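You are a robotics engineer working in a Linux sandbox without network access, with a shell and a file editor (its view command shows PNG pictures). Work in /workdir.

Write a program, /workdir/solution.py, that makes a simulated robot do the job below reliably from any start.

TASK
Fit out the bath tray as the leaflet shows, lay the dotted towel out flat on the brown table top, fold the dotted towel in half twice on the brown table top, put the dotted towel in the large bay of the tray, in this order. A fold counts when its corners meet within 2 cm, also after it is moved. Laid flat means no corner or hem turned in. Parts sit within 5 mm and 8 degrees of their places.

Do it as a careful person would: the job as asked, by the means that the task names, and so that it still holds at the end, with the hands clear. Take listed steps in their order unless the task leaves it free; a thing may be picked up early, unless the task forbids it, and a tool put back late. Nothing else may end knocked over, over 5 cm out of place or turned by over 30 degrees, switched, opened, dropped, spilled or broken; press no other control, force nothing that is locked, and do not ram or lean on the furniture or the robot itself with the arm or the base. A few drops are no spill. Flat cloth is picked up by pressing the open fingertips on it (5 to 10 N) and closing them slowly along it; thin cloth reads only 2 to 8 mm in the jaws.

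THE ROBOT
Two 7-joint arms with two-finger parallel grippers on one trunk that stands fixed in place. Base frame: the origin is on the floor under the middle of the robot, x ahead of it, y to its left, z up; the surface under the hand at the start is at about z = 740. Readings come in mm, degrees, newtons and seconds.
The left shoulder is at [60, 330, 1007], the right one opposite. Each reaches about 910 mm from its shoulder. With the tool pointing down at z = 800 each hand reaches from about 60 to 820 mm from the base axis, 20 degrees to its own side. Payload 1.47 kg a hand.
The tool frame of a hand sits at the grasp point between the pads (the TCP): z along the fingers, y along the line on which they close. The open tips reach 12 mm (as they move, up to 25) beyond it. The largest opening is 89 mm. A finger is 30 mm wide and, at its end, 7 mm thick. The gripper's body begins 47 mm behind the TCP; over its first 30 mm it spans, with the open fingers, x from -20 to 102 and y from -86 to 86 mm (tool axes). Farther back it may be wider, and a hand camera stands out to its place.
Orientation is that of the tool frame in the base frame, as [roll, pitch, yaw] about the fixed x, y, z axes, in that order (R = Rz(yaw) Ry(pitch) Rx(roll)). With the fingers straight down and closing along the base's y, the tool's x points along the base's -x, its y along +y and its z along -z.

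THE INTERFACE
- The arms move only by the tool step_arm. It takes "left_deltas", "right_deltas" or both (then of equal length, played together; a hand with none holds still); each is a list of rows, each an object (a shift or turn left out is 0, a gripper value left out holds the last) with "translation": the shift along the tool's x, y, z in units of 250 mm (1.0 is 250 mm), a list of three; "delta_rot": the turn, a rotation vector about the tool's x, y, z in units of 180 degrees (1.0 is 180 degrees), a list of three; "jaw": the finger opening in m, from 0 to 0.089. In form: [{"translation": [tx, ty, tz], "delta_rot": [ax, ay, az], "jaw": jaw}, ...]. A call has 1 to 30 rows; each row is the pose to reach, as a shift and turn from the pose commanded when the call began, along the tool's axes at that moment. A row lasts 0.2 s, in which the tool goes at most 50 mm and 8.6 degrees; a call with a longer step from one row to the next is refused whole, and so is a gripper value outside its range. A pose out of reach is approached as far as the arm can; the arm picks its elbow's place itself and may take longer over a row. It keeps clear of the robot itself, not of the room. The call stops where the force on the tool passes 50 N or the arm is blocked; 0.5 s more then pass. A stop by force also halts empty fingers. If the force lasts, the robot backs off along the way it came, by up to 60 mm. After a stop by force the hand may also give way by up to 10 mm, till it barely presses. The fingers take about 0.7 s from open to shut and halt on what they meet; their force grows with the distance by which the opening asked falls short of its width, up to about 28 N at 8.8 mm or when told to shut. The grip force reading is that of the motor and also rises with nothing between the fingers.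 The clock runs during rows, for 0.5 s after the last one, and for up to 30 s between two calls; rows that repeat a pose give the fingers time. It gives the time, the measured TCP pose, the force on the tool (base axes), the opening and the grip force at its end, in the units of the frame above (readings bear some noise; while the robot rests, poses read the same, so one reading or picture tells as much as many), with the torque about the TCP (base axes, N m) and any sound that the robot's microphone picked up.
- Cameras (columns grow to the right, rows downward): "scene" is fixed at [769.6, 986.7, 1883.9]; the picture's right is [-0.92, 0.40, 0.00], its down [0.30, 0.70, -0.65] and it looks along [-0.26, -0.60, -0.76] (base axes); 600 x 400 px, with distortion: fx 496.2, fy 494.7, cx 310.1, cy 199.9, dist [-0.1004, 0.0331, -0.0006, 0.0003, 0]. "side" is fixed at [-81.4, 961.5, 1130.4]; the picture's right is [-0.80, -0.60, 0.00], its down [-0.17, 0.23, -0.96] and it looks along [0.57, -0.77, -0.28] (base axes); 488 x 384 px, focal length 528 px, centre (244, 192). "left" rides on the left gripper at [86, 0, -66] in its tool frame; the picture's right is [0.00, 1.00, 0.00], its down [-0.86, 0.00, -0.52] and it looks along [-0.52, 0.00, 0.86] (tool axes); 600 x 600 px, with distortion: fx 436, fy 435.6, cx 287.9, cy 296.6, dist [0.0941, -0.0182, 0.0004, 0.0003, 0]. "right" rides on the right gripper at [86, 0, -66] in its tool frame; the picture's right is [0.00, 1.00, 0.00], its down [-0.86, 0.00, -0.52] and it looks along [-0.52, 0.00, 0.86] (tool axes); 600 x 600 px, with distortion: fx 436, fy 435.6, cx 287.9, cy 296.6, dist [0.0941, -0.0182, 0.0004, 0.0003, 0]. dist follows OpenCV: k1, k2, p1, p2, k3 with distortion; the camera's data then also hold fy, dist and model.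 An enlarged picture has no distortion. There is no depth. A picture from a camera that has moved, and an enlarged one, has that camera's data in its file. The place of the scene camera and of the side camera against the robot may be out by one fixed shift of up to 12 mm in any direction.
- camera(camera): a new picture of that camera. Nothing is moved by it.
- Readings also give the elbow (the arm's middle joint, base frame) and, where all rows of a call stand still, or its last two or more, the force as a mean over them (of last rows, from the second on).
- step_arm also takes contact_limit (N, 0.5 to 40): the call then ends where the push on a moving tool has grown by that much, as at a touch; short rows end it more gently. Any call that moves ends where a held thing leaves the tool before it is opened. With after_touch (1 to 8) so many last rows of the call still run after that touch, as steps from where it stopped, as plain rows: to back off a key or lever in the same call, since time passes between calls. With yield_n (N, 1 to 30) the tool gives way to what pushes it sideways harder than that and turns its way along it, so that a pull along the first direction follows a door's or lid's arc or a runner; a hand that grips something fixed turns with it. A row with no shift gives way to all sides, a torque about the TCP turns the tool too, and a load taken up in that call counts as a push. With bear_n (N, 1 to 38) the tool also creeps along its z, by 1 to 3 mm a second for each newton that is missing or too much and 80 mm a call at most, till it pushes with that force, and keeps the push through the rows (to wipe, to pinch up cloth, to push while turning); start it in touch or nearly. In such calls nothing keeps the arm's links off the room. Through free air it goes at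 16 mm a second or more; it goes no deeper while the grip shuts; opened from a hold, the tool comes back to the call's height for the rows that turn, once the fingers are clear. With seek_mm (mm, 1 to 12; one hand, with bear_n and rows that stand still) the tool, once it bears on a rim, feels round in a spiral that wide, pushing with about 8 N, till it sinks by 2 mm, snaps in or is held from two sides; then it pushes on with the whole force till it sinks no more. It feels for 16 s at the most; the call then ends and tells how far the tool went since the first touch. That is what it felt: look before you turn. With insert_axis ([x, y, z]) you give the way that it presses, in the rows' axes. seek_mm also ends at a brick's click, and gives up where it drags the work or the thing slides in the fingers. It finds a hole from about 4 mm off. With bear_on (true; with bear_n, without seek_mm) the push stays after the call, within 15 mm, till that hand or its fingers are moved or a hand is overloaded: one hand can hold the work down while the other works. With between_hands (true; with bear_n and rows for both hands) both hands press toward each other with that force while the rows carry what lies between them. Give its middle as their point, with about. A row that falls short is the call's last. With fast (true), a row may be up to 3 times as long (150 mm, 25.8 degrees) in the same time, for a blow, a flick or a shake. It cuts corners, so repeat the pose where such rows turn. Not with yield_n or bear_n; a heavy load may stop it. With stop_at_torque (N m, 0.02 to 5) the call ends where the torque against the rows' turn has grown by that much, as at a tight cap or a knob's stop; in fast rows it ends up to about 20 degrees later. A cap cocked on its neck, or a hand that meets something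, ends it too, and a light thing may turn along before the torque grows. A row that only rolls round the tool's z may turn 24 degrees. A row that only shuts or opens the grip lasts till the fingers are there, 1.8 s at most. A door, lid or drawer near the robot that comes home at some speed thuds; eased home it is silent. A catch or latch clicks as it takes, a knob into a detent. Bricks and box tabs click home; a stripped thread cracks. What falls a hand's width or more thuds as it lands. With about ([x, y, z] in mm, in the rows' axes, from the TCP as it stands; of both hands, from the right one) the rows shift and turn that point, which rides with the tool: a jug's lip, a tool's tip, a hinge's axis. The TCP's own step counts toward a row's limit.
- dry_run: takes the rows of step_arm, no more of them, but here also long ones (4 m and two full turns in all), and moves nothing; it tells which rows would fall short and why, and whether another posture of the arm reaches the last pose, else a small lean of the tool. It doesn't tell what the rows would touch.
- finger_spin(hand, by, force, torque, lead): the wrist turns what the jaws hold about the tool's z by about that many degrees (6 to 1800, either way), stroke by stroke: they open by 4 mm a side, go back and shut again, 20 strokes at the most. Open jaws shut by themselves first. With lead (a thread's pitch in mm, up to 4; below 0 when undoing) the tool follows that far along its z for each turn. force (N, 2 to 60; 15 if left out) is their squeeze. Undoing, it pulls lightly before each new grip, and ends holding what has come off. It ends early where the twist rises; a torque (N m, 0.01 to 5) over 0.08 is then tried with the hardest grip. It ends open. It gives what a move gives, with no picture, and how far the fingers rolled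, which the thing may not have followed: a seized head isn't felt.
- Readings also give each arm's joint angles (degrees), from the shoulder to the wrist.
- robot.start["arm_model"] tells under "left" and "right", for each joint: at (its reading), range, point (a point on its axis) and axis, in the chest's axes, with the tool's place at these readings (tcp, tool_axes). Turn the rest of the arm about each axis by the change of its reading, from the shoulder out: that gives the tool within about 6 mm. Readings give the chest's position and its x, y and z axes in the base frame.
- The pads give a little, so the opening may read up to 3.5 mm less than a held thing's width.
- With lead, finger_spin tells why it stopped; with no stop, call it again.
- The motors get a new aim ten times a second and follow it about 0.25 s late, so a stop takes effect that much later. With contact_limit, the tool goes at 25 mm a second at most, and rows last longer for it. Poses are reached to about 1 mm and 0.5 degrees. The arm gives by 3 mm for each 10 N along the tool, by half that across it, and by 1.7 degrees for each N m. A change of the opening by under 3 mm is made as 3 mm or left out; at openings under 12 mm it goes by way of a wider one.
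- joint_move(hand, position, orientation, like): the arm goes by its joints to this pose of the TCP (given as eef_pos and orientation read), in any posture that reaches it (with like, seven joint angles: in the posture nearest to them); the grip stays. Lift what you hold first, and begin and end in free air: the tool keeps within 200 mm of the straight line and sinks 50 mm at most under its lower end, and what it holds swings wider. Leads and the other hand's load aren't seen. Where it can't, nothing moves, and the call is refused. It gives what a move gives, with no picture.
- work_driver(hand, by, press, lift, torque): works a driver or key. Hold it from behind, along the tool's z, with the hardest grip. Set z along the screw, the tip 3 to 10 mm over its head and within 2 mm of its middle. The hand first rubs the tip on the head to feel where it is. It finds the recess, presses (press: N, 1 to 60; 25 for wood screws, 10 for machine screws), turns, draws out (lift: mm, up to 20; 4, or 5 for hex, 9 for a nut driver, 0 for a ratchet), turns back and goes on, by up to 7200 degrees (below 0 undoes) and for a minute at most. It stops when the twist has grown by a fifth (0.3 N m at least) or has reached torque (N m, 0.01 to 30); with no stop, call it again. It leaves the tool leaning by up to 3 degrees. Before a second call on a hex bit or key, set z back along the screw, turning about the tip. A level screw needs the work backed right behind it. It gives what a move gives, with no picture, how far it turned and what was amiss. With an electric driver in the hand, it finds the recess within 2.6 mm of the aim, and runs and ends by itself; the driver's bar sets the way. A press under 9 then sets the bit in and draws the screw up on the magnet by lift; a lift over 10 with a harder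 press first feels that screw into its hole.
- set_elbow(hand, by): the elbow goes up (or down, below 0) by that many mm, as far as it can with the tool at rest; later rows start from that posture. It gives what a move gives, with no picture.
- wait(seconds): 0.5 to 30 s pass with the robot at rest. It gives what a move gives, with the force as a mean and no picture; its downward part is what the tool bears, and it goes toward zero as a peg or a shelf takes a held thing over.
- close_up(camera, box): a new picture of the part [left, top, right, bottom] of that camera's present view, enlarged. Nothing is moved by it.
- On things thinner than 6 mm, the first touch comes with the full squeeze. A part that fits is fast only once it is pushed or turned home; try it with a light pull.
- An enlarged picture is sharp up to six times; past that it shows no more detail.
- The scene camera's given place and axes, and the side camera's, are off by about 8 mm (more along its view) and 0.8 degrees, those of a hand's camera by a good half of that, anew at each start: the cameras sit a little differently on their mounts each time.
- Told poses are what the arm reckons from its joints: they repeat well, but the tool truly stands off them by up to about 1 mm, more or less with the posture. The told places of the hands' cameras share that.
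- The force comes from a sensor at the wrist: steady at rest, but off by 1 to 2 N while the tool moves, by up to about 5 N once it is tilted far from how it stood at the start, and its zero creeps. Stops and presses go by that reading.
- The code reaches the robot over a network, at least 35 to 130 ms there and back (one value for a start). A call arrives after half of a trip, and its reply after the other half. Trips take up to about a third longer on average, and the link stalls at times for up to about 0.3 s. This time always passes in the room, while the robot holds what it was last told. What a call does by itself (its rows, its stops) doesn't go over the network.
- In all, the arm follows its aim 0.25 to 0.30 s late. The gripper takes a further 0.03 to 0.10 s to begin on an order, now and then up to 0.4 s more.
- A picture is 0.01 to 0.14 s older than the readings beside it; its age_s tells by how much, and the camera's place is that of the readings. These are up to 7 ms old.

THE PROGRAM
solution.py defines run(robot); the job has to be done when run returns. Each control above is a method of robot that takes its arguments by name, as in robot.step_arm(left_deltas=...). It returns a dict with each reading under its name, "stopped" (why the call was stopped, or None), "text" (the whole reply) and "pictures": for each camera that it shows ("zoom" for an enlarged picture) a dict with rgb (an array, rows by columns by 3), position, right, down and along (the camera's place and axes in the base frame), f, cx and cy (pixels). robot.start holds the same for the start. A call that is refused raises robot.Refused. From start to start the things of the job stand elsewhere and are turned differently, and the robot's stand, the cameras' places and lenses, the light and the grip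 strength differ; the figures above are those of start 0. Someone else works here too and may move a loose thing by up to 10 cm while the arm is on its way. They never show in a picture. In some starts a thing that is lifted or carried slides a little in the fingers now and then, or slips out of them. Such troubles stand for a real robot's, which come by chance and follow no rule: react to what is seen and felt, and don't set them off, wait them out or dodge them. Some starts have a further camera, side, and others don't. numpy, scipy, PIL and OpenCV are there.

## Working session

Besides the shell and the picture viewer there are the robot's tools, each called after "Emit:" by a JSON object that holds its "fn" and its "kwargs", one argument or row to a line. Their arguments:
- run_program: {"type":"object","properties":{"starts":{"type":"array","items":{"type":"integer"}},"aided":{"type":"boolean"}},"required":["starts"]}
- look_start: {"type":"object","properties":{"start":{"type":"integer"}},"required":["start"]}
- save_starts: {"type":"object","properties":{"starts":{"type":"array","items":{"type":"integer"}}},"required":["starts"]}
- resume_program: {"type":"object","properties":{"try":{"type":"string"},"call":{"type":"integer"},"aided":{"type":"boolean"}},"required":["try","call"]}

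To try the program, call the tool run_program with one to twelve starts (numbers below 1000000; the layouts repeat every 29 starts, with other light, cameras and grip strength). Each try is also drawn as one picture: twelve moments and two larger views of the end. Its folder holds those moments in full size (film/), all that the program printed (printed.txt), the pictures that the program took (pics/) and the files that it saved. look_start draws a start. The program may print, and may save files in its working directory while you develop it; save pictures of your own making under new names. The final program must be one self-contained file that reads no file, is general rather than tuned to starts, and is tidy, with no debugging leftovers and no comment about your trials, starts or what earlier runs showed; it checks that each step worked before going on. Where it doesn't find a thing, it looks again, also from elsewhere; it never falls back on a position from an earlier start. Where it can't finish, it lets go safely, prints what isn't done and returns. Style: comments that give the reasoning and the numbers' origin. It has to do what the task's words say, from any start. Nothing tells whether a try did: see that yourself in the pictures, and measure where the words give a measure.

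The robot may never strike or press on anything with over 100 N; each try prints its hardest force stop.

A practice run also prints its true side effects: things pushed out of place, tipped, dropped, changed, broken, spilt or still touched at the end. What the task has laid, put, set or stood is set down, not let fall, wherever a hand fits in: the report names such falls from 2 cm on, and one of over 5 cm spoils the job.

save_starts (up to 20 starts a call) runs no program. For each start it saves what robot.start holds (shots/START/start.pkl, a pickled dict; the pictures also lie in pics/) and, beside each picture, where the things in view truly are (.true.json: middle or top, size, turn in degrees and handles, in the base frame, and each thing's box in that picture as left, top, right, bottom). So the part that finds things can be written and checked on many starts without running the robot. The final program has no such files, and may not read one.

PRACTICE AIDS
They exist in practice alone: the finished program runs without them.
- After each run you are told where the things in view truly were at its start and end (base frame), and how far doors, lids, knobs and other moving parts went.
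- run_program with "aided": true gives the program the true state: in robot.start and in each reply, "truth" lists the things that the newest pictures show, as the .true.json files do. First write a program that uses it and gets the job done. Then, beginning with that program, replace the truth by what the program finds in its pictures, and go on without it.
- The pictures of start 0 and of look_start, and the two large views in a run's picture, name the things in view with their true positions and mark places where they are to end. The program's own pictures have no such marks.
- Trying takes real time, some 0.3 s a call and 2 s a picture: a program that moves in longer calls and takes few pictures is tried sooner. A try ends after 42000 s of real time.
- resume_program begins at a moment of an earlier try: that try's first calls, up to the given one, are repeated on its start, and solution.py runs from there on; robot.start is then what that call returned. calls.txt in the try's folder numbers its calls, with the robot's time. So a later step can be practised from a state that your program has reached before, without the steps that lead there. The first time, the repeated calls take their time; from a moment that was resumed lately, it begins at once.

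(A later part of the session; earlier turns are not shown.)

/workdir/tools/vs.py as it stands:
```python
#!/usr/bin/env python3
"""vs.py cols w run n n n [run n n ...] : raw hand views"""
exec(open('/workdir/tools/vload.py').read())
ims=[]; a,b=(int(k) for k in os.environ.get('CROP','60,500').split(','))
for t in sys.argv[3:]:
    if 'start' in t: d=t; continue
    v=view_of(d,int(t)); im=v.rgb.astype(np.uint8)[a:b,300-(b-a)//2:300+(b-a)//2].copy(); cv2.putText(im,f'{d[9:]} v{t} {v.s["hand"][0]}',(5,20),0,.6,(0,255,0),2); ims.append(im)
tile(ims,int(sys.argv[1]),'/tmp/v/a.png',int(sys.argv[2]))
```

```bash
cd /workdir && cat src/h_towel.py
```

```text
# ---------------------------------------------------------------------------------------------
# Handling the towel
# ---------------------------------------------------------------------------------------------

BITE = 36.0             # how far in from a corner the inner pad comes down
FOLD_BITE = 34.0
END_BITE = 34.0
CREASE_BITE = 44.0
OUTSIDE = 10.0          # how far off the cloth the outer pad comes down
AHEAD, LEFTWARD = np.eye(2)


def fingertips(pose):
    return pose[:3] + tool_axes(pose)[:, 2] * tip_length(0)


def tip_pose(hand, point, heading, lean=(0, 0)):
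    """The pose with the shut fingertips at this point, leaning if it is too far or too near."""
    pose = np.array([*point, heading, *lean], float)
    outward = unit(pose[:2] - shoulder(hand)[:2])
    for _ in range(20):
        pose[:3] += point - fingertips(pose)
        spare = spare_reach(hand, pose)
        if 14 < spare < 500:
            break
        pose[4:] += 2 * outward * np.sign(100 - spare)
    return pose


def corner_way(hand, marks, across, forward, facing, share):
    """Poses that carry a corner without twisting it; marks are (point, slope of the free hem).

    The hem that is spanned runs along `across`. The other one leaves the jaws ahead (slope 0),
    downward (90) or behind (180). The cloth stays smooth if the pads' lower edge halves the angle
    between the two; `facing` tells which way the tool's x then points.
    """
    way = []
    for point, slope in marks:
        cos, sin = toward(slope)
        edge = facing * unit(at_height(across - share * cos * forward, 0.7 * sin))
        down = unit(edge * edge[2] - UP)
        axes = np.array([edge, np.cross(down, edge), down]).T
        pose = pose_from(point, axes, way[-1][3]) if way else in_range(hand, pose_from(point, axes, 0))
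        way.append(tip_pose(hand, point, pose[3], pose[4:]))
    return way


def arc(start, end, thickness):
    """Marks on a half circle over the crease, flattened a little so that nothing is pulled."""
    radius = norm(end - start) / 2
    return [(at_height(start + (end - start) * (1 - toward(angle)[0]) / 2,
                       TABLE + thickness * angle / 180 + 0.88 * radius * toward(angle)[1]), angle)
            for angle in range(30, 181, 30)]


class Pinch:
    """A hand's way to take a tip: the jaws close along the way into the cloth."""

    def __init__(self, hand, tip, facing, bite, layers=1, ridge=False):
        self.hand, self.tip, self.facing, self.bite, self.layers = hand, tip, facing, bite, layers
        self.opening = bite + (bite if ridge else OUTSIDE)
        self.drift = 0 if ridge else 0.5
        point = at_height(tip.bite(bite - self.opening / 2), TABLE)
        pose = in_range(hand, [*point, angle_of(tip.inward) + 90 * facing, 0, 0])
        roll = wrist_roll(hand, pose)
        heading = pose[3] + SIDE[hand] * (np.clip(roll, -158, 158) - roll)
        self.inward = toward(heading - 90 * facing)
        # Over several layers, 1.8 thick each, it leans so that the outer finger meets the table.
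        lean = self.inward * np.degrees(1.8 * (layers - 1) / self.opening)
        self.pose = tip_pose(hand, point, heading, lean)
        self.strain = norm(self.pose[4:] - lean)
        self.hover = tip_pose(hand, point + 140 * UP, heading)


class Folder:
    """Spreads the towel, folds it and puts it in the tray."""

    def __init__(self, cell):
        self.cell = cell
        self.centre = np.median(cell.heap, 0)[:2]
        cell.heap = np.empty((0, 3))
        self.holds = {}         # by hand: the pinch with which it has the towel
        self.shunned = []       # places where pinching has led nowhere

    # Looking -----------------------------------------------------------------------------------

    def overview(self, height):
        """See the whole towel from above, with a hand that holds nothing."""
        cell = self.cell
        hand = 'right' if 'left' in self.holds else 'left'
        if OTHER[hand] not in self.holds:
            cell.park(OTHER[hand])
        for _ in range(3):
            view = cell.look_at(hand, at_height(self.centre - 0.24 * height * AHEAD, TABLE), height, 180, 10)
            cloth = Cloth(view, self.centre, 330, covers=cell.hand_parts(OTHER[hand]))
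            if cloth.area < 5000:
                raise Trouble('the towel is no longer where it was')
            last, self.centre = self.centre, cloth.box().mean(0)
            if self.holds or not cloth.cut.any() or norm(self.centre - last) < 30:
                break
        return cloth

    def flat_corners(self, cloth):
        """The four corners, in the order of `box`, if the towel lies flat."""
        found = [tip for tip in cloth.tips() if tip.hems is not None]
        if len(found) < 4 or cloth.area < 0.92 * LONG * SHORT:
            return None
        corners = [min(found, key=lambda corner: norm(corner.place - point)) for point in cloth.box()]
        return corners if len(set(corners)) == 4 else None

    # Taking and letting go ---------------------------------------------------------------------

    def is_clear(self, hand, way, opening, margin=4):
        points = self.cell.obstacles()
        return (all(reachable(hand, pose) for pose in way)
                and all(clearance(pose, opening, points) > margin for pose in way[::-1]))

    def can_pinch(self, pinch):
        return (pinch.strain < 7 and pinch.pose[0] > self.cell.table_edge
                and self.is_clear(pinch.hand, [pinch.hover, pinch.pose], pinch.opening))

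    def aim(self, pinch, leeway):
        """Go over the tip and find it again from close by."""
        cell, hand, tip = self.cell, pinch.hand, pinch.tip
        cell.travel(hand, pinch.hover, OPEN)
        cloth = Cloth(cell.look(hand), tip.place, 110, covers=cell.hand_parts(OTHER[hand]))
        near = [seen for seen in cloth.tips() if pinch.layers == 1
                and norm(seen.place - tip.place) < leeway and seen.inward @ tip.inward > 0.6]
        if near and (near[0].hems is not None or tip.hems is None or norm(near[0].place - tip.place) > 10):
            aimed = Pinch(hand, near[0], pinch.facing, pinch.bite)
            return aimed if self.can_pinch(aimed) else pinch
        if norm(cloth.outline - tip.place).min() > 18:
            raise Trouble('the towel has moved')
        return pinch

    def close_on(self, pinches):
        """Press the open fingertips down and sweep the cloth's edge in toward the inner one."""
        cell, opening = self.cell, pinches[0].opening
        cell.grip(opening, *[pinch.hand for pinch in pinches])
        cell.move({pinch.hand: shifted(pinch.pose, 20 * UP) for pinch in pinches})
        openings = np.r_[opening, np.arange(opening, 0, -6), 0, 0, 0]
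        # The tips reach farther as they shut, which they do a row late.
        rises = tip_length(np.minimum(openings + 5, opening)) - tip_length(opening)
        rises[1::2] += 0.2      # a row that moved the fingers alone would wait for them
        paths = {}
        for pinch in pinches:
            hand = pinch.hand
            cell.glide({hand: shifted(pinch.pose, -4 * UP)}, step=3.5, contact_limit=3)
            # Arm and pads give 0.45 mm a newton, so 3.5 mm past the first touch press with 8 N.
            low = cell.place(hand)[2] + 0.3 * max(cell.force(hand)[2], 0) - 3.5
            paths[hand] = [shifted(lifted_to(pinch.pose, low), [*pinch.inward * shut * pinch.drift, rise])
                           for shut, rise in zip(opening - openings, rises)]
        cell.play(paths, openings)
        cell.move({hand: shifted(path[-1], 25 * UP) for hand, path in paths.items()}, step=15)
        self.holds.update({pinch.hand: pinch for pinch in pinches if self.has_cloth(pinch.hand)})

    def has_cloth(self, hand):
        return self.cell.opening(hand) > 1.0

    def take(self, *pinches):
        """Pinch with these hands at once; one that misses looks and tries again."""
        for leeway in (25, 50, 50):
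            self.close_on([self.aim(pinch, leeway) for pinch in pinches])
            pinches = [pinch for pinch in pinches if pinch.hand not in self.holds]
            if not pinches:
                return
        raise Trouble(f'the {pinches[0].hand} hand does not get hold of the towel')

    def carry(self, ways, step=35):
        self.cell.move(ways, step=step)
        if not all(map(self.has_cloth, self.holds)):
            raise Trouble('the towel slipped out')

    def let_go(self, outwards, layers=1, reach=24):
        """Open, and lay the pinched end flat with the inner finger, as the cloth keeps a bend.

        The finger swings round the bend, so it presses the end down and does not drag the towel.
        """
        cell, paths = self.cell, {}
        for hand, outward in outwards.items():
            pose = cell.pose(hand)
            root = at_height(fingertips(pose), TABLE + 2 * layers)
            for share in (1, 0.75, 0.5, 0):
                swing = [(5, 8), (11, 8), (15, 12), (15, 18), *(reach * toward([50, 25, 0, 0]) + [15, 0])]
                paths[hand] = [tip_pose(hand, root + [*share * out * outward, rise], pose[3])
                               for out, rise in swing + [(reach + 15, 25), (25, 65), (10, 105)]]
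                if all(clearance(each, 30, cell.obstacles()) > 3 for each in paths[hand]):
                    break
        for hand in outwards:
            self.holds.pop(hand, None)
        cell.play(paths, [30] * 11)

    # Spreading ---------------------------------------------------------------------------------

    def merit(self, pair):
        """How much two pinches promise: most do two true corners with a long hem between them."""
        poses = [self.cell.pose(pinch.hand) if pinch.hand in self.holds else pinch.pose for pinch in pair]
        line = (poses[0] - poses[1])[:2]
        swing = wrap(angle_of(line) - 90)
        if not 190 < norm(line) < LONG + 20 or abs(swing) > 120:
            return -np.inf
        merit = min(norm(line), 330) / 600 - abs(swing) / 900
        for pinch in pair:
            if pinch.hand not in self.holds:
                tip, to_other = pinch.tip, -SIDE[pinch.hand] * unit(line)
                merit += tip.score - 0.4 * sum(norm(place - tip.place) < 40 for place in self.shunned)
                if tip.hems is not None:
                    merit += (tip.hems @ to_other > 0.85) @ [0.5, 0.2]
                # Turning to the hang should not wind the cloth round.
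                natural = 180 * SIDE[pinch.hand] + swing + wrap(angle_of(tip.inward) - angle_of(to_other))
                merit -= abs(pinch.pose[3] - natural) / 600
        return merit

    def choose(self, cloth):
        """Pinches for the empty hands; a single one if no two hands can take it at once."""
        tips, options = cloth.tips(), {}
        for hand in SIDE:
            pinches = (Pinch(hand, tip, facing, BITE) for tip in tips for facing in (1, -1))
            options[hand] = [self.holds[hand]] if hand in self.holds else list(filter(self.can_pinch, pinches))
        best = max(itertools.product(*options.values()), key=self.merit, default=None)
        if best and self.merit(best) > -1:
            return [pinch for pinch in best if pinch.hand not in self.holds]
        raise Trouble('the towel offers no place to take it by')

    def lay_ways(self, end, span, drop, facings, share):
        """From the hang down and ahead till the right hand is at `end`; the towel trails behind.

        The lower hem lands while the hands are already moving on, so it is not tucked under.
        """
        run = min(drop, SHORT - 0.7 * BITE)
        marks = [(run + 55, drop + 35, 90), (0.8 * run, 0.8 * drop, 100), (0.42 * run, 0.38 * drop, 130),
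                 (35, 32, 165), (0, 7, 180)]
        ways = {}
        for hand in SIDE:
            place = end + span * LEFTWARD * (hand == 'left')
            points = [(at_height(place - back * AHEAD, TABLE + height), slope) for back, height, slope in marks]
            ways[hand] = (corner_way(hand, points, -SIDE[hand] * LEFTWARD, AHEAD, facings[hand], share) if facings
                          else [tip_pose(hand, point, 180 * SIDE[hand]) for point, _ in points])
        return ways

    def find_room(self):
        """Where the flat towel's far right corner had best be, with room for the hands all round."""
        cell = self.cell
        nearest = np.array([cell.table_edge + SHORT, cell.things[TRAY].skin[:, 1].max()])
        inwards = grid((1, -1), (1, -1))

        def room(corner):
            tips = [Tip(corner + np.maximum(way * [1, -1], 0) * [-SHORT, LONG], way) for way in inwards]
            pinches = [Pinch(hand, tip, facing, FOLD_BITE) for tip, hand, facing
                       in zip(tips, ('right', 'left') * 2, (-1, 1, 1, -1))]
            gaps = [clearance(pinch.pose, pinch.opening, points) for pinch in pinches]
            gaps += [corner[0] - nearest[0] - 5, 2 * cKDTree(grid(*np.linspace(tips[0].place, tips[3].place, 30).T)).query(points[:, :2])[0].min()]
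            spares = np.array([spare_reach(pinch.hand, pinch.pose) for pinch in pinches])
            gaps += [spares.min() - 5, 505 - spares.max()]
            return -np.exp(-np.array(gaps) / 12).sum() - sum(pinch.strain for pinch in pinches)

        points = cell.obstacles()
        points = points[points[:, 2] < TABLE + 130][::2]
        return max(nearest + grid(range(10, 140, 8), range(45, 270, 20)), key=room)

    def plan_lay(self, span, drop, facings=None):
        end = self.corner + 0.7 * BITE * np.array([-1, 1])
        for shift, share in itertools.product(([0, 0], [-8, 10], [-16, 25], [-30, 45], [10, -10], [-45, 70]), (1, 0.6, 0.25)):
            ways = self.lay_ways(end + shift, span, drop, facings, share)
            if all(self.is_clear(hand, way, 46) for hand, way in ways.items()):
                return ways
        raise Trouble('there is no room to lay the towel')

    def stretch(self):
        """Hang the towel between the hands and part them till it is taut; gives the span."""
        cell = self.cell
        poses = {hand: cell.pose(hand) for hand in SIDE}
        left, right = (fingertips(pose) for pose in poses.values())
        line = (left - right)[:2]
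        span = min(norm(line) - 10, 340)
        start, top = (left + right) / 2, at_height(self.corner + [-260, LONG / 2], TABLE + 320)
        ways = {hand: [] for hand in SIDE}
        for share, rise in ((0, 0.25), (0.25, 0.65), (0.5, 0.9), (0.75, 1), (1, 1)):
            middle = start + (top - start) * [share, share, rise]
            half = toward(90 + (1 - share) * wrap(angle_of(line) - 90)) * (norm(line) + rise * (span - norm(line))) / 2
            for hand, pose in poses.items():
                ways[hand].append(tip_pose(hand, middle + SIDE[hand] * at_height(half, 0),
                                           pose[3] + share * (180 * SIDE[hand] - pose[3])))
        self.carry(ways, 45)
        cell.glide({hand: shifted(way[-1], [0, SIDE[hand] * (440 - span) / 2, 0]) for hand, way in ways.items()},
                   step=5, contact_limit=2.5)
        return norm(fingertips(cell.pose('left')) - fingertips(cell.pose('right')))

    def lay(self, span):
        """Lay the hanging towel on the table. Its span tells which corners the hands have."""
        hem = int(span < 320)
        if span < 415:
            facings = {}
            for hand, pinch in self.holds.items():
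                along = self.holds[OTHER[hand]].tip.place - pinch.tip.place if pinch.tip.hems is None else pinch.tip.hems[hem]
                facings[hand] = np.sign(tool_axes(pinch.pose)[:2, 0] @ along)
            ways = self.plan_lay(span - 1, (SHORT, LONG)[hem] - 0.7 * BITE, facings)
        else:
            ways = self.plan_lay(span - 10, 245)
        self.carry({hand: way[:1] for hand, way in ways.items()})
        self.hung()
        self.carry(ways)
        self.centre = np.mean([way[-1][:2] for way in ways.values()], 0) - 125 * AHEAD
        sure = [hand for hand, pinch in self.holds.items() if pinch.tip.hems is not None]
        kept = [] if 320 < span < 415 else sorted(sure, key=lambda hand: self.holds[hand].tip.score)[-1:]
        self.shunned = [ways[OTHER[hand]][-1][:2] for hand in kept]
        for hand in kept:
            self.holds[hand].tip.place = ways[hand][-1][:2]
        self.let_go({hand: unit(SIDE[hand] * LEFTWARD + (span < 415) * AHEAD) for hand in SIDE if hand not in kept})

    def hung(self):
        pass

    def spread(self, cloth):
        pinches = self.choose(cloth)
        self.shunned += [pinch.tip.place for pinch in pinches]
        self.take(*pinches)
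        self.lay(self.stretch())

    def recover(self):
        """Lay down what still hangs, let go of it and lift the hands clear."""
        cell = self.cell
        self.holds = {hand: pinch for hand, pinch in self.holds.items() if self.has_cloth(hand)}
        for hand in SIDE:
            if hand not in self.holds:
                cell.glide({hand: shifted(cell.pose(hand), max(900 - cell.place(hand)[2], 0) * UP)})
                cell.park(hand)
        if any(cell.place(hand)[2] > TABLE + 80 for hand in self.holds):
            ways = self.plan_lay(200, 300)
            cell.move({hand: ways[hand][1:] for hand in self.holds}, step=35)
            self.centre = np.mean([ways[hand][-1][:2] for hand in self.holds], 0) - 125 * AHEAD
        if self.holds:
            self.let_go({hand: 0 * AHEAD for hand in self.holds})

    # Folding -----------------------------------------------------------------------------------

    def plan_first_fold(self, corners):
        """Best the far hem comes to the near one, which leaves the towel within easy reach."""
        for (tips, goals), share in itertools.product(((corners[2:], corners[:2]), (corners[:2], corners[2:])), (1, 0.6, 0.25)):
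            pinches, ways = [], {}
            leftward = unit(tips[1].place - tips[0].place)
            for hand, tip, goal in zip(('right', 'left'), tips, goals):
                forward, across = unit(goal.place - tip.place), -SIDE[hand] * leftward
                pinches.append(Pinch(hand, tip, SIDE[hand] * np.sign(forward[0]), FOLD_BITE))
                ways[hand] = corner_way(hand, arc(tip.bite(FOLD_BITE), goal.bite(FOLD_BITE), 9), across, forward, 1, share)
            if all(self.can_pinch(pinch) and self.is_clear(pinch.hand, ways[pinch.hand], 46) for pinch in pinches):
                return pinches, ways, goals
        raise Trouble('the hands cannot fold the towel where it lies')

    def fold_first(self, corners):
        pinches, ways, goals = self.plan_first_fold(corners)
        self.take(*pinches)
        self.carry(ways, 30)
        self.hung()
        self.let_go({hand: -goal.inward for hand, goal in zip(ways, goals)}, 2)
        self.centre = (2 * self.centre + goals[0].place + goals[1].place) / 4

    def fold_second(self, cloth):
        cell, box = self.cell, cloth.box()
        right, left = box[0::2].mean(0), box[1::2].mean(0)
        tip, goal = Tip(left, right - left), Tip(right, left - right)
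        self.take(Pinch('left', tip, -1, END_BITE, 2))
        heading = cell.pose('left')[3]
        self.carry({'left': [tip_pose('left', point, heading) for point, _ in arc(tip.bite(END_BITE), goal.bite(END_BITE), 14)]}, 30)
        self.hung()
        self.let_go({'left': tip.inward}, 4)
        self.centre = self.centre + LONG / 4 * tip.inward

    def stow(self, cloth):
        cell, box = self.cell, cloth.box()
        right, left = box[0::2].mean(0), box[1::2].mean(0)
        tip, tray = Tip(left, right - left) if BY_CREASE else Tip(right, left - right), cell.things[TRAY]
        cell.park('left')
        self.take(Pinch('right', tip, -1 if BY_CREASE else 1, CREASE_BITE, 4))
        heading, drop = cell.pose('right')[3], norm(right - left) - CREASE_BITE
        floor = tray.world(BAY_FLOOR)
        way = [tip_pose('right', at_height(tip.bite(depth), TABLE + height), heading) for depth, height in ((90, 110), (150, drop + 125))]
        end = norm(right - left) / 2 - CREASE_BITE - 10
        marks = [(drop - 25, drop + 120, 0), (drop - 25, drop + 12, 25), (0.55 * drop, 0.8 * drop, 25), (0.22 * drop, 0.42 * drop, 20), (0, 14, 0)]
        way += [tip_pose('right', floor + tray.axes @ [back - end, 0, height], wrap(tray.yaw) - 270, lean * tray.axes[:2, 0]) for back, height, lean in marks]
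        self.carry({'right': way[:4]})
        self.hung()
        self.carry({'right': way[4:]}, 20)
        self.hung()
        self.let_go({'right': -tray.axes[:2, 0]}, 7)
        cell.look_at('right', floor, 330, 180, 10)

    def run(self):
        self.corner = self.find_room()
        folds = 0
        for _ in range(ROUNDS):
            try:
                self.folds = folds
                cloth = self.overview((520, 440, 340)[folds])
                corners = not self.holds and self.flat_corners(cloth)
                if corners:
                    self.fold_first(corners)
                    folds = 1
                elif folds == 1:
                    self.fold_second(cloth)
                    folds = 2
                elif folds == 2:
                    return self.stow(cloth)
                else:
                    self.spread(cloth)
            except Trouble as trouble:
                print(f'Trying again: {trouble}.')
                self.recover()
        raise Trouble('the towel is not done')


ROUNDS = 7
BY_CREASE = False
```

```bash
cd /workdir && cat src/f_parts.py src/z_run.py
```

```text
# ---------------------------------------------------------------------------------------------
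# Fitting out the tray
# ---------------------------------------------------------------------------------------------

# The leaflet's steps in its order: the part, what it goes into, where its middle then is in
# that thing's axes, and how deep it goes in.
LEAFLET_STEPS = ((STAND, TRAY, (47.1, 108, 10), 36),
                 (GREEN, STAND, (-HOLE_PITCH, 0, 20), 50),
                 (PLAIN, STAND, (0, 0, 20), 50),
                 (ORANGE, STAND, (HOLE_PITCH, 0, 20), 50),
                 (DISH, TRAY, (-78.4, 108, 10), 36),
                 (SOAP, DISH, (0, 0, 30), 8))

# How far below a part's top the fingertips go. It leaves some 22 mm of pad for a part that
# slides; the price is that the part sinks the last 2 to 10 mm into its seat by itself.
GRIP_DEPTH = {STAND: 23, DISH: 23, SOAP: 21, GREEN: 48, PLAIN: 48, ORANGE: 48}
HELD = (1, 1, 4, 0.3, 1.5, 0.5)         # how far a part may be from where the jaws took it
LOOSE = (5, 5, 8, 4, 4, 4)              # lets a part that sits badly show it


def carried(hand, grasp, part, goal):
    """The pose at which a part, taken with this grasp, stands at the goal."""
    spin = goal.axes @ part.axes.T
    place = goal.centre + spin @ (grasp[:3] - part.centre)
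    return in_range(hand, pose_from(place, spin @ tool_axes(grasp), 0))


def backed_off(pose, distance):
    return shifted(pose, -distance * tool_axes(pose)[:, 2])


def hover_over(grasp):
    """Above the grasp, with the open fingertips higher than any part."""
    pose = backed_off(grasp, 45)
    return lifted_to(pose, max(pose[2], TABLE + 135))


class Fitter:
    """Puts the six parts into the tray.

    Only the right hand reaches the tray and mostly only the left one the parts, so the left
    hand sets each part down where the right one can take it.
    """

    def __init__(self, cell):
        self.cell = cell

    # Planning ----------------------------------------------------------------------------------

    def awkwardness(self, hand, pose, shape, points):
        """A cost for having the open hand round a part at this pose; infinite if it cannot be."""
        if not (reachable(hand, pose) and reachable(hand, shifted(hover_over(pose), 70 * UP))):
            return np.inf
        opening = shape.size[1] + 14
        gap = min(clearance(pose, opening, points), clearance(hover_over(pose), OPEN, points),
                  clearance(pose, opening, self.cell.leaflet) - 10)
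        on_cloth = clearance(pose, opening, self.cell.heap) < 3
        return np.inf if gap < 2 else (3 * max(14 - gap, 0) + 25 * on_cloth
                                       + 0.08 * abs(wrist_roll(hand, pose)))

    def grasps(self, hand, part, may_lean):
        """Costs and poses for taking an upright part across its width, cheapest first."""
        shape = part.shape
        points = self.cell.obstacles(shape)
        headings = part.yaw + np.arange(0, 360, shape.period or 15)
        pitches = (0, 12, -12, 24, -24, 36, -36) if may_lean else [0]
        rolls = (0, 8, -8, 16, -16, 24, -24) if may_lean and shape.period else [0]
        offsets = (0, 24, -24) if shape is STAND else [0]
        found = []
        for heading, pitch, roll, offset in grid(headings, pitches, rolls, offsets):
            axes = turn(UP * heading) @ turn([roll, 0, 0]) @ tool_axes([0, 0, 0, 0, pitch, 0])
            pad = part.world([offset, 0, shape.size[2] / 2 - GRIP_DEPTH[shape] + 6])
            if shape in (STAND, DISH) and may_lean:
                pad[2] -= 8         # room to spare on the table, for the higher of two tilted pads
            place = pad - axes[:, 2] * (tip_length(shape.size[1]) - 6)
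            pose = in_range(hand, pose_from(place, axes, 0))
            cost = self.awkwardness(hand, pose, shape, points)
            if cost < np.inf:
                found.append((cost + abs(pitch) + 2 * abs(roll) + abs(offset) / 2, pose))
        return sorted(found, key=lambda pair: pair[0])[:12]

    def cheapest(self, hand, grasps, part, goals, points):
        """The best pair of a grasp and one of these goals, or None."""
        best = (np.inf, None)
        for (cost, grasp), goal in itertools.product(grasps, goals):
            if cost < best[0]:
                put = carried(hand, grasp, part, goal)
                cost += self.awkwardness(hand, put, part.shape, points)
                best = min(best, (cost, (grasp, goal)), key=lambda pair: pair[0])
        return best[1]

    def plan_fitting(self, part, seat, base):
        goals = [seat.moved(0, UP * spin) for spin in range(0, 360, part.shape.period or 15)]
        points = self.cell.obstacles(part.shape, base, TRAY)
        return self.cheapest('right', self.grasps('right', part, False)[:4], part, goals, points)

    def free_places(self, shape, *hands):
        """Ways to stand a part on bare table within reach of these hands, roomiest first."""
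        cell = self.cell
        points = np.vstack([cell.obstacles(shape), cell.heap])
        tree = cKDTree(points[:, :2])
        spots = grid(np.arange(max(cell.table_edge + 45, 300), 720, 15), np.arange(-240, 600, 15))
        for hand in hands:
            spots = spots[norm(spots - shoulder(hand)[:2]) < 670]
        room = np.minimum(tree.query(spots)[0], spots[:, 0] - cell.table_edge + 10)
        merit = np.minimum(room, 115) - 0.04 * norm(spots - cell.things[TRAY].centre[:2])
        for spot in spots[np.argsort(-merit)[:60]]:
            for yaw in sorted(range(-150, 181, 30), key=abs):
                place = Thing.on_table(shape, spot, turn(UP * yaw))
                outline = place.skin[:, :2]
                if tree.query(outline)[0].min() > 14 and outline[:, 0].min() > cell.table_edge + 15:
                    yield place

    def plan_hand_over(self, part, seat, base):
        points = self.cell.obstacles(part.shape)
        for hand in SIDE:
            grasps = self.grasps(hand, part, True)
            for place in self.free_places(part.shape, hand, 'right') if grasps else ():
                plan = self.cheapest(hand, grasps, part, [place], points)
                if plan and self.plan_fitting(place, seat, base):
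                    return hand, *plan
        raise Trouble(f'no hand can take the {part.shape.name} where it stands')

    # Handling ----------------------------------------------------------------------------------

    def pick(self, hand, part, grasp):
        """Look once more from just above, then take the part and lift it."""
        cell, shape = self.cell, part.shape
        cell.park(OTHER[hand])
        cell.travel(hand, hover_over(grasp), OPEN)
        if not cell.recheck(cell.look(hand), shape):
            del cell.things[shape]
            raise Trouble(f'the {shape.name} is no longer where it was')
        seen = cell.things[shape]
        if norm(seen.skin - part.skin).max() > 10:
            raise Trouble(f'the {shape.name} has moved')
        grasp, width = carried(hand, grasp, part, seen), shape.size[1]
        points = np.vstack([cell.obstacles(shape), cell.heap])
        opening = next((width + spare for spare in (30, 22) if
                        clearance(grasp, width + spare, points) > 4), width + 14)
        cell.grip(opening, hand)
        cell.move({hand: backed_off(grasp, GRIP_DEPTH[shape] + 18)})
        if cell.glide({hand: grasp}, step=5, contact_limit=8):
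            raise Trouble(f'the fingers met something on their way round the {shape.name}')
        cell.grip(0, hand)
        if not -5 < cell.opening(hand) - width < 9:
            raise Trouble(f'the jaws did not close on the {shape.name}')
        self.note_grip(hand, cell.things.pop(shape))
        cell.move({hand: shifted(cell.pose(hand), 25 * UP)})

    def note_grip(self, hand, part):
        """The jaws centre a part between them, and square a flat-sided one to themselves."""
        axes = self.cell.axes(hand)
        if part.shape.period:
            part = part.moved(0, UP * wrap(angle_of(axes[:, 1]) - part.yaw, 90))
        centre = (part.centre - self.cell.place(hand)) @ axes
        if abs(axes[2, 1]) < 0.05:
            centre[1] = 0
        self.cell.loads[hand] = Thing(part.shape, centre, axes.T @ part.axes)

    def lower(self, hand, put, step):
        """Lower the load toward `put` till it bears; gives how far above `put` it stopped.

        A stop acts a good row late, and each millimetre too far presses with 3 N.
        """
        heights = np.arange(0, self.cell.place(hand)[2] - put[2] - step / 2, step)[::-1]
        path = [shifted(put, height * UP) for height in heights]
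        self.cell.play({hand: path}, [None] * len(path), contact_limit=5)
        return self.cell.place(hand)[2] - put[2]

    def let_go(self, hand, part):
        """Open a little, rise along the fingers, and note where the part should now be."""
        cell = self.cell
        if cell.opening(hand) < 8:
            raise Trouble(f'the {part.shape.name} slipped out')
        cell.grip(min(cell.opening(hand) + 16, OPEN), hand)
        del cell.loads[hand]
        cell.things[part.shape] = part
        pose = cell.pose(hand)
        cell.move({hand: [backed_off(pose, 45), hover_over(pose)]}, step=25)

    def set_down(self, hand, place):
        cell = self.cell
        put = carried(hand, cell.pose(hand), cell.load_at(hand, cell.pose(hand)), place)
        cell.travel(hand, shifted(put, 25 * UP))
        self.lower(hand, shifted(put, -2 * UP), 2.5)
        self.let_go(hand, place)

    def sight_seat(self, seat, base):
        """Measure the seat and the held part in one picture, so that the camera's error cancels.

        The picture is taken from over the large bay, as the part would hide its seat. Only the
        stand can be measured in the jaws: the other parts are glossy and mirror the tray.
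        """
        cell = self.cell
        holder = cell.things[base]
        put = carried('right', cell.pose('right'), cell.load_at('right', cell.pose('right')), seat)
        cell.travel('right', shifted(put, cell.things[TRAY].axes @ [-10, -65, seat.sunk + 30]))
        view, part = cell.look('right'), cell.load_at('right', cell.pose('right'))
        if part.shape is STAND:
            slid = best_of(confirm(view, part.moved(-slide * UP), 2, freedom=HELD)
                           for slide in (0, 4, 8, 12, 16))
            part = slid if is_sure(slid, 1.5) else part
        seen = confirm(view, holder, 5, cell.covers(base), least=0.1)
        if not is_sure(seen):
            raise Trouble(f'the {base.name} is no longer where it was')
        return part, seat.riding(holder, seen)

    def insert(self, seat, base):
        """Put the right hand's part into its seat, which leaves under 1 mm of play a side."""
        cell = self.cell
        part, seat = self.sight_seat(seat, base)
        put = carried('right', cell.pose('right'), part, seat)
        mouth = put[2] + seat.sunk
        tips_clear = cell.things[base].skin[:, 2].max() + tip_length(cell.opening('right')) + 1
        put = lifted_to(put, max(put[2] - 1, tips_clear))
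        cell.move({'right': lifted_to(put, mouth + 18)})
        # A part that has slid in the jaws reaches the bottom early, by 12 mm at the most.
        deep_enough = min(12, mouth - put[2] - 2)
        if self.lower('right', put, 2.5) > deep_enough:
            cell.call('step_arm', right_deltas=[{}] * 3, bear_n=4, seek_mm=4)
            if self.lower('right', put, 2.5) > 12:
                raise Trouble(f'the {part.shape.name} does not go in')
        self.let_go('right', seat)

    # The steps ---------------------------------------------------------------------------------

    def seat(self, shape, base, place, depth):
        holder = self.cell.things[base]
        return Thing(shape, holder.world(place), holder.axes, depth)

    def view_tray(self):
        """A fresh picture of the narrow bays; feeling a part in may have shifted the tray."""
        cell = self.cell
        for distance in (210, 380):
            view = cell.look_at('right', cell.things[TRAY].world([-25, 95, 35]), distance, 180)
            if cell.recheck(view, TRAY):
                return view
        raise Trouble('the tray is no longer where it was')

    def is_seated(self, step):
        """Judge from a fresh picture; the task allows 5 mm and 8 degrees."""
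        cell, shape = self.cell, step[0]
        view, seat = self.view_tray(), self.seat(*step)
        part = confirm(view, seat, 8, cell.covers(shape), LOOSE)
        if not cell.recheck(view, shape):
            del cell.things[shape]
        return (is_sure(part, 0.7) and norm(part.centre - seat.centre) < 4.5
                and part.axes[2, 2] > np.cos(np.radians(5)))

    def find(self, shape):
        cell = self.cell
        for lookouts, hand in itertools.product((LOOKOUTS, MORE_LOOKOUTS), SIDE):
            cell.park(OTHER[hand])
            views = [cell.look_from(hand, *lookout) for lookout in lookouts[hand]]
            if cell.spot(views, shape, UPRIGHT):
                return
        raise Trouble(f'the {shape.name} was not found')

    def advance(self, step):
        """Do the next thing for this step's part; tells if it is now in its seat."""
        shape, base = step[:2]
        if shape not in self.cell.things:
            self.find(shape)
        part, seat = self.cell.things[shape], self.seat(*step)
        plan = self.plan_fitting(part, seat, base)
        if plan:
            self.pick('right', part, plan[0])
            self.insert(plan[1], base)
            return self.is_seated(step)
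        hand, grasp, spot = self.plan_hand_over(part, seat, base)
        self.pick(hand, part, grasp)
        self.set_down(hand, spot)
        return False

    def recover(self):
        """Empty the hands and lift them clear."""
        cell = self.cell
        for hand in SIDE:
            if hand in cell.loads and cell.opening(hand) > 8:
                self.set_down(hand, next(self.free_places(cell.loads[hand].shape, hand)))
            cell.loads.pop(hand, None)
            if cell.place(hand)[2] < TABLE + 130:
                cell.grip(min(cell.opening(hand) + 14, OPEN), hand)
                cell.glide({hand: hover_over(cell.pose(hand))})

    def fit_out(self):
        for step in LEAFLET_STEPS:
            for _ in range(6):
                try:
                    if self.advance(step):
                        break
                except Trouble as trouble:
                    print(f'Trying again: {trouble}.')
                    self.recover()
            else:
                raise Trouble(f'the {step[0].name} is not in its place')


def run(robot):
    cell = Cell(robot)
    try:
        cell.survey()
        Fitter(cell).fit_out()
    except Trouble as trouble:
        print(f'Not done: {trouble}.')
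```

```bash
cd /workdir && cat tools/dev.py; cat runs/018_start25/log.txt | cut -c1-260 | grep -v '^ *[0-9]' | head -40
```

```text
# ---- development logging (never part of the final file)
import os as _os, sys as _sys, time as _time, pickle as _pickle, traceback as _tb
START = int(_os.getcwd().split('start')[-1].split('_')[0]) if 'start' in _os.getcwd() else 0
_log = open('log.txt', 'w', buffering=1); _D = dict(n=0, truth=None, t0=_time.time(), t=0, views=0, cell=None)
np.set_printoptions(precision=1, suppress=True, linewidth=250)
_NAMES = {'bottle stand': STAND, 'blue soap dish': DISH, 'yuzu soap': SOAP, 'small body wash bottle': GREEN, 'small conditioner bottle': PLAIN, 'small shampoo bottle': ORANGE, 'cypress bath tray': TRAY}
def _s(a):
    if isinstance(a, Thing): return f'<{a.shape.name} {_s(a.centre)} y{a.yaw:.1f} t{np.degrees(np.arccos(np.clip(a.axes[2,2],-1,1))):.1f} s{a.score:.2f}>'
    if isinstance(a, (Solid, Bottle)): return a.name
    if isinstance(a, Tip): return f'<{"pt" if a.hems is None else "C" + "-+"[int(np.linalg.det(a.hems) > 0)]} {a.place[0]:.0f},{a.place[1]:.0f} a{angle_of(a.inward):.0f} s{a.score:.2f} f{a.free:.1f}>'
    if isinstance(a, Pinch): return f'{a.hand}:[{_s(a.tip)},{a.facing:.0f}] {a.bite:.0f}'
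    if isinstance(a, View): return f'view{a.number}'
    if isinstance(a, np.ndarray): return f'array{a.shape}' if a.size > 24 else _s(a.tolist())
    if isinstance(a, (list, tuple)): return '[' + ','.join(_s(x) for x in a) + ']'
    if isinstance(a, dict): return '{' + ','.join(f'{_s(k)}:{_s(v)}' for k, v in a.items()) + '}'
    if isinstance(a, (float, np.floating)): return f'{a:.1f}'
    return str(a)[:300] if not isinstance(a, str) else a
def print(*a): _log.write(f'[{_D["n"]} {_D["t"]:.0f}s {_time.time()-_D["t0"]:.0f}r] ' + ' '.join(_s(x) for x in a) + '\n')
def true(name):
    for t in _D['truth'] or ():
        if t['name'] == name or _NAMES.get(t['name']) is name: return t
def _tr(shape):
    t = true(shape)
    return f"true{_s(t['centre'])} y{t['yaw']+90} t{t['tilt']}" if t else ''
def _wrap(owner, name, after=None, quiet=False):
    f = getattr(owner, name)
    def g(self, *a, **k):
        if not quiet: print('>', name, *a, *([k] if k else []))
        r = f(self, *a, **k)
        if after: after(self, r, *a, **k)
        return r
    setattr(owner, name, g)
def _called(self, r, control, **k):
    _D['n'] += 1; _D['t'] = r.get('time_s', _D['t']); _D['cell'] = self
    if r.get('truth'): _D['truth'] = r['truth']
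    if control != 'camera':
        hs = [h for h in SIDE if h + '_deltas' in k or k.get('hand') == h]
        print('  .', control[:5], *[f"{h[0]}{len(k.get(h+'_deltas',[]))} {_s(self.pose(h))} F{_s(self.force(h))} w{self.opening(h)} g{self.readings[h+'_finger_force']:.0f} q{[round(v) for v in self.readings[h+'_joint angles']]}".replace(', ', ',') for h in hs])
        for h in getattr(self, 'loads', ()):
            t = true(self.loads[h].shape)
            if t: print('  . load off', (np.array(t['centre']) - self.load_at(h, self.pose(h)).centre) @ self.axes(h), 'tilt', t['tilt'])
    if r.get('stopped'): print('  . stopped:', r['stopped'][:90])
    if 'seek_mm' in k: print('  seek:', r['text'][-260:].replace(chr(10), ' '))
def _looked(self, v, hand):
    v.number = _D['views']; _D['views'] += 1
    _os.makedirs('views', exist_ok=True)
    pic = dict(v.picture); pic['rgb'] = cv2.imencode('.png', pic['rgb'])[1]
    _pickle.dump(dict(pic=pic, hand=hand, pos=self.place(hand), rot=self.axes(hand), w=self.opening(hand), mount=v.camera.mount, tones=v.camera.table_tones, truth=_D['truth'], n=_D['n'],
                      things={k.name: (t.centre, t.axes) for k, t in self.things.items()}, loads={h: (t.shape.name, t.centre, t.axes) for h, t in self.loads.items()}), open(f'views/{v.number}.pkl', 'wb'))
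    print('  look', hand, v)
def save_state(cell):
    _pickle.dump(dict(cams={h: (c.mount, c.table_tones) for h, c in cell.cameras.items()}, things={k.name: (t.centre, t.axes) for k, t in cell.things.items()}, leaflet=cell.leaflet, heap=cell.heap, edge=cell.table_edge), open('state.pkl', 'wb'))
def load_state(cell, f):
    s = _pickle.load(open(f, 'rb')); by = {k.name: k for k in _NAMES.values()}
    for h, (m, t) in s['cams'].items(): cell.cameras[h].mount, cell.cameras[h].table_tones = m, t
    cell.things = {by[n]: Thing(by[n], *v) for n, v in s['things'].items()}; cell.leaflet, cell.heap, cell.table_edge = s['leaflet'], s['heap'], s['edge']
_wrap(Arms, 'call', _called, True); _wrap(Cell, 'look', _looked, True)
_wrap(Cell, 'recheck', lambda s, r, v, k: print('  recheck', r, s.things[k], _tr(k)), True)
_wrap(Cell, 'spot', lambda s, r, v, k, rests: print('  spot', k, s.things.get(k), _tr(k)), True)
_wrap(Cell, 'survey', lambda s, r: (save_state(s), print('surveyed', {h: c.mount for h, c in s.cameras.items()}, 'edge', s.table_edge, 'leaflet', s.leaflet[[0, 29], :2], *[f'\n      {_s(t)} {_tr(k)}' for k, t in s.things.items()])))
for _n in ('pick', 'set_down', 'insert', 'find', 'recover'): _wrap(Fitter, _n)
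_wrap(Fitter, 'lower', lambda s, r, *a: print('  lowered to', r), True)
_wrap(Fitter, 'fit_out', lambda s, r: (save_state(s.cell), print('FITTED')), True)
_wrap(Fitter, 'is_seated', lambda s, r, step: print('SEATED' if r else 'NOT SEATED', s.seat(*step), _tr(step[0])), True)
_confirm = confirm
def confirm(view, guess, radius, covers=(), freedom=RESTING, least=0.6):
    t = _confirm(view, guess, radius, covers, freedom, least)
    if freedom is not RESTING or least < 0.2: print('  confirm', view, t, 'shift', t.centre - guess.centre, _tr(t.shape))
    return t
def _tw():
    t = true('dotted towel'); return f"{_s(np.array(t['own_corners']).astype(int))} open {t['lies_open']} top {t.get('top_z')} " + str({k: v for k, v in t.items() if k not in ('name', 'centre', 'corners', 'own_corners', 'lies_open', 'top_z', 'box')} or '') if t else ''
_wrap(Folder, 'overview', lambda s, r, *a: print('TOP', ('spread', 'fold1', 'fold2')[s.folds], r.plan.view, f'area {r.area / LONG / SHORT:.3f}', _tw(), 'tips', r.tips()[:4], 'box', r.box().astype(int)), True)
_wrap(Folder, 'close_on', lambda s, r, ps: print('PINCHED', {p.hand: s.cell.opening(p.hand) for p in ps}))
_wrap(Folder, 'stretch', lambda s, r: print('STRETCHED', r, {h: s.cell.opening(h) for h in s.holds}), True)
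_wrap(Folder, 'find_room', lambda s, r: (save_state(s.cell), print('ROOM', r, r - [s.cell.table_edge + SHORT, s.cell.things[TRAY].centre[1] + 143])), True)
for _n in ('take', 'let_go', 'recover', 'fold_first'): _wrap(Folder, _n)
#HOOKS
_run = run
def run(robot):
    _D['truth'] = robot.start.get('truth')
    try: _run(robot)
    except Exception: print(_tb.format_exc()); _sys.stdout.write('EXC\n')
    print('END')
[1 218s 4r]   . step_ l2 [409.6,191.4,1159.9,179.8,21.1,-0.3] F[0.7,0.5,-0.1] w88.7 g0 q[133,55,-141,120,37,85,-12]
[2 218s 5r]   look left view0
[2 218s 6r] TOP spread view0 area 0.998 [[660,392,750],[346,393,741],[346,-20,741],[655,10,754]] open 0.96 top 758.0  tips [<C- 342,-17 a48 s1.00 f1.0>,<C- 660,397 a-128 s0.94 f1.0>,<C+ 343,398 a-47 s1.00 f0.9>] box [[325,-17],[323,397],[667,-16],[666,398]]
[2 218s 6r] PEEK frame [<C- 346,-16 a45 s1.00 f1.0>,<C+ 344,396 a-45 s1.00 f1.0>,<C+ 664,-2 a135 s1.00 f1.0>,<C- 667,392 a-135 s1.00 f1.0>]
[2 218s 6r] > take right:[<pt 505,16 a-0 s1.00 f1.0>,-1] 31 left:[<pt 506,369 a-0 s1.00 f1.0>,1] 31
[3 227s 23r]   . step_ r30 [494.6,-19.9,912.4,-105.5,-0.1,0.3] F[0.1,0.1,0.2] w88.7 g0 q[78,21,-48,107,18,60,-52]
[4 228s 25r]   . step_ r2 [505.5,15.6,904.1,-90.3,-0.0,-0.4] F[0.3,-0.4,0.0] w88.7 g0 q[73,27,-42,99,20,62,-65]
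[5 231s 34r]   . step_ l15 [504.9,369.4,904.6,89.9,-0.2,0.2] F[0.3,0.1,0.4] w88.7 g0 q[126,0,-132,128,0,52,-95]
[5 231s 34r] > close_on [right:[<pt 505,16 a-0 s1.00 f1.0>,-1] 31,left:[<pt 506,369 a-0 s1.00 f1.0>,1] 31]
[6 232s 36r]   . step_ l1 [504.5,369.5,904.3,89.9,-0.2,0.2] F[0.1,0.1,0.1] w62.0 g0 q[126,0,-132,128,0,52,-95] r1 [504.8,16.3,904.1,-89.9,0.1,-0.3] F[0.0,-0.1,0.2] w62.0 g0 q[73,27,-42,99,20,62,-65]
[7 234s 41r]   . step_ l3 [505.4,369.0,784.1,90.0,0.0,-0.3] F[0.3,0.2,0.1] w62.0 g0 q[135,-18,-141,133,-20,34,-80] r3 [505.1,15.5,784.6,-90.3,0.2,-0.0] F[-0.1,-0.1,0.1] w62.0 g0 q[70,38,-37,105,30,47,-71]
[8 236s 51r]   . step_ r7 [504.1,16.8,762.7,-90.3,-0.1,0.0] F[0.1,0.1,1.0] w62.0 g0 q[69,40,-35,104,31,45,-72]
[8 236s 51r]   . stopped: stopped in row 7 (right hand): the force on the tool changed by as much as was asked; the 
[9 238s 68r]   . step_ l7 [505.6,369.3,762.4,90.0,0.1,-0.3] F[0.3,0.1,1.0] w62.0 g0 q[136,-22,-143,133,-25,32,-77]
[9 238s 68r]   . stopped: stopped in row 7 (left hand): the force on the tool changed by as much as was asked; the c
[10 249s 184r]   . step_ l15 [507.4,368.4,766.5,89.6,0.2,0.2] F[0.4,0.2,5.2] w2.8 g14 q[136,-22,-142,132,-25,32,-77] r15 [505.6,17.4,767.5,-90.1,0.0,0.4] F[-0.5,0.5,5.9] w2.8 g7 q[68,40,-34,104,31,46,-72]
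[11 250s 197r]   . step_ l2 [503.4,369.2,785.3,89.9,-0.4,0.1] F[0.4,0.2,0.1] w2.8 g14 q[133,-19,-139,133,-22,35,-79] r2 [503.5,14.7,784.8,-90.1,-0.0,-0.1] F[-0.2,-0.2,0.1] w2.8 g7 q[69,37,-36,105,29,47,-71]
[11 250s 197r] PINCHED {right:2.8,left:2.8}
[12 253s 239r]   . step_ l14 [631.2,229.8,924.0,90.0,0.2,0.1] F[0.2,-0.1,-0.2] w2.8 g14 q[152,-31,-133,93,-24,67,-65] r14 [630.0,-123.5,924.9,-90.2,-0.2,-0.4] F[-0.2,-0.2,-0.2] w2.8 g7 q[52,36,-43,84,25,70,-84]
[14 253s 242r]   . close
[16 253s 245r]   . close
[16 253s 245r] PEEK hung1 [[654,258,773],[635,251,770],[629,-159,770],[665,-121,777]] open 0.16 top 925.0 
[17 256s 276r]   . step_ l10 [414.2,229.4,773.1,90.0,-0.1,-0.3] F[0.6,0.2,0.4] w2.8 g14 q[136,-8,-123,150,-15,26,-63] r10 [415.4,-123.5,771.8,-90.0,0.1,0.1] F[0.0,-0.1,0.8] w3.1 g7 q[76,15,-44,141,22,30,-76]
[17 256s 276r] > let_go {left:[-1.0,-0.0],right:[-1.0,-0.0]} 3
[18 260s 295r]   . step_ l11 [404.0,228.1,875.5,90.0,-0.2,0.2] F[0.3,0.2,0.1] w29.4 g0 q[144,21,-128,146,22,50,-91] r11 [406.2,-122.6,874.2,-90.0,0.1,0.1] F[-0.1,-0.2,0.2] w30.1 g0 q[83,-8,-51,139,-8,46,-52]
[19 263s 300r]   . step_ r10 [362.9,-542.9,1021.2,-155.8,0.3,-0.1] F[0.0,-0.3,0.1] w88.3 g0 q[35,-42,-53,127,-33,83,-29]
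[20 266s 307r]   . step_ l15 [376.8,53.1,1120.2,180.1,21.3,0.0] F[0.6,0.2,-0.1] w88.7 g0 q[140,60,-129,117,42,83,6]
[21 266s 309r]   look left view1
[21 266s 309r] TOP fold1 view1 area 0.522 [[540,266,744],[538,252,741],[540,-159,741],[539,-134,751]] open 0.51 top 768.0  tips [<C- 538,271 a-126 s1.00 f1.0>,<pt 380,253 a-39 s0.20 f1.0>,<pt 536,-158 a132 s0.17 f1.0>,<pt 403,-158 a54 s0.15 f1.0>] box [[396,-1
[21 266s 309r] PEEK frame [[395.5,-156.0],[382.2,252.1],[548.9,-148.4],[541.4,267.4]]
[22 270s 317r]   . step_ l9 [534.8,-148.6,851.4,180.1,16.0,0.0] F[0.5,0.4,-0.1] w88.7 g0 q[94,69,-76,81,61,65,20]
[23 270s 319r]   look left view2
[24 273s 327r]   . step_ l10 [530.6,266.3,849.7,180.0,15.9,-0.1] F[0.5,0.3,-0.1] w88.7 g0 q[94,50,-88,134,71,49,-39]
[25 273s 329r]   look left view3
[26 276s 335r]   . step_ l9 [362.6,543.1,1021.2,222.6,0.1,-0.3] F[0.4,0.1,0.2] w88.7 g0 q[73,43,-126,126,34,84,-24]
[26 276s 335r] > take right:[<pt 467,54 a91 s1.00 f1.0>,1] 31
[27 280s 342r]   . step_ r14 [468.9,55.2,904.5,-178.6,-0.2,0.2] F[0.1,-0.5,-0.2] w88.3 g0 q[62,22,-21,100,9,59,36]
[27 280s 342r] > close_on [right:[<pt 467,54 a91 s1.00 f1.0>,1] 31]
[28 281s 344r]   . step_ r1 [468.3,54.1,904.1,-178.6,-0.3,-0.0] F[0.2,-0.3,-0.1] w61.7 g0 q[62,22,-21,100,9,60,36]
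[29 283s 348r]   . step_ r3 [468.2,53.4,785.4,-178.7,0.1,-0.1] F[0.0,0.0,-0.1] w61.7 g0 q[59,32,-18,106,13,44,33]
```

```bash
cd /workdir && CROP=0,600 python3 tools/vs.py 3 560 runs/018_start25 0 1 2 3 4
```

```text
Traceback (most recent call last):
  File "/workdir/tools/vs.py", line 7, in <module>
    v=view_of(d,int(t)); im=v.rgb.astype(np.uint8)[a:b,300-(b-a)//2:300+(b-a)//2].copy(); cv2.putText(im,f'{d[9:]} v{t} {v.s["hand"][0]}',(5,20),0,.6,(0,255,0),2); ims.append(im)
  File "<string>", line 33, in view_of
FileNotFoundError: [Errno 2] No such file or directory: '/workdir/runs/runs/018_start25/views/0.pkl'
```

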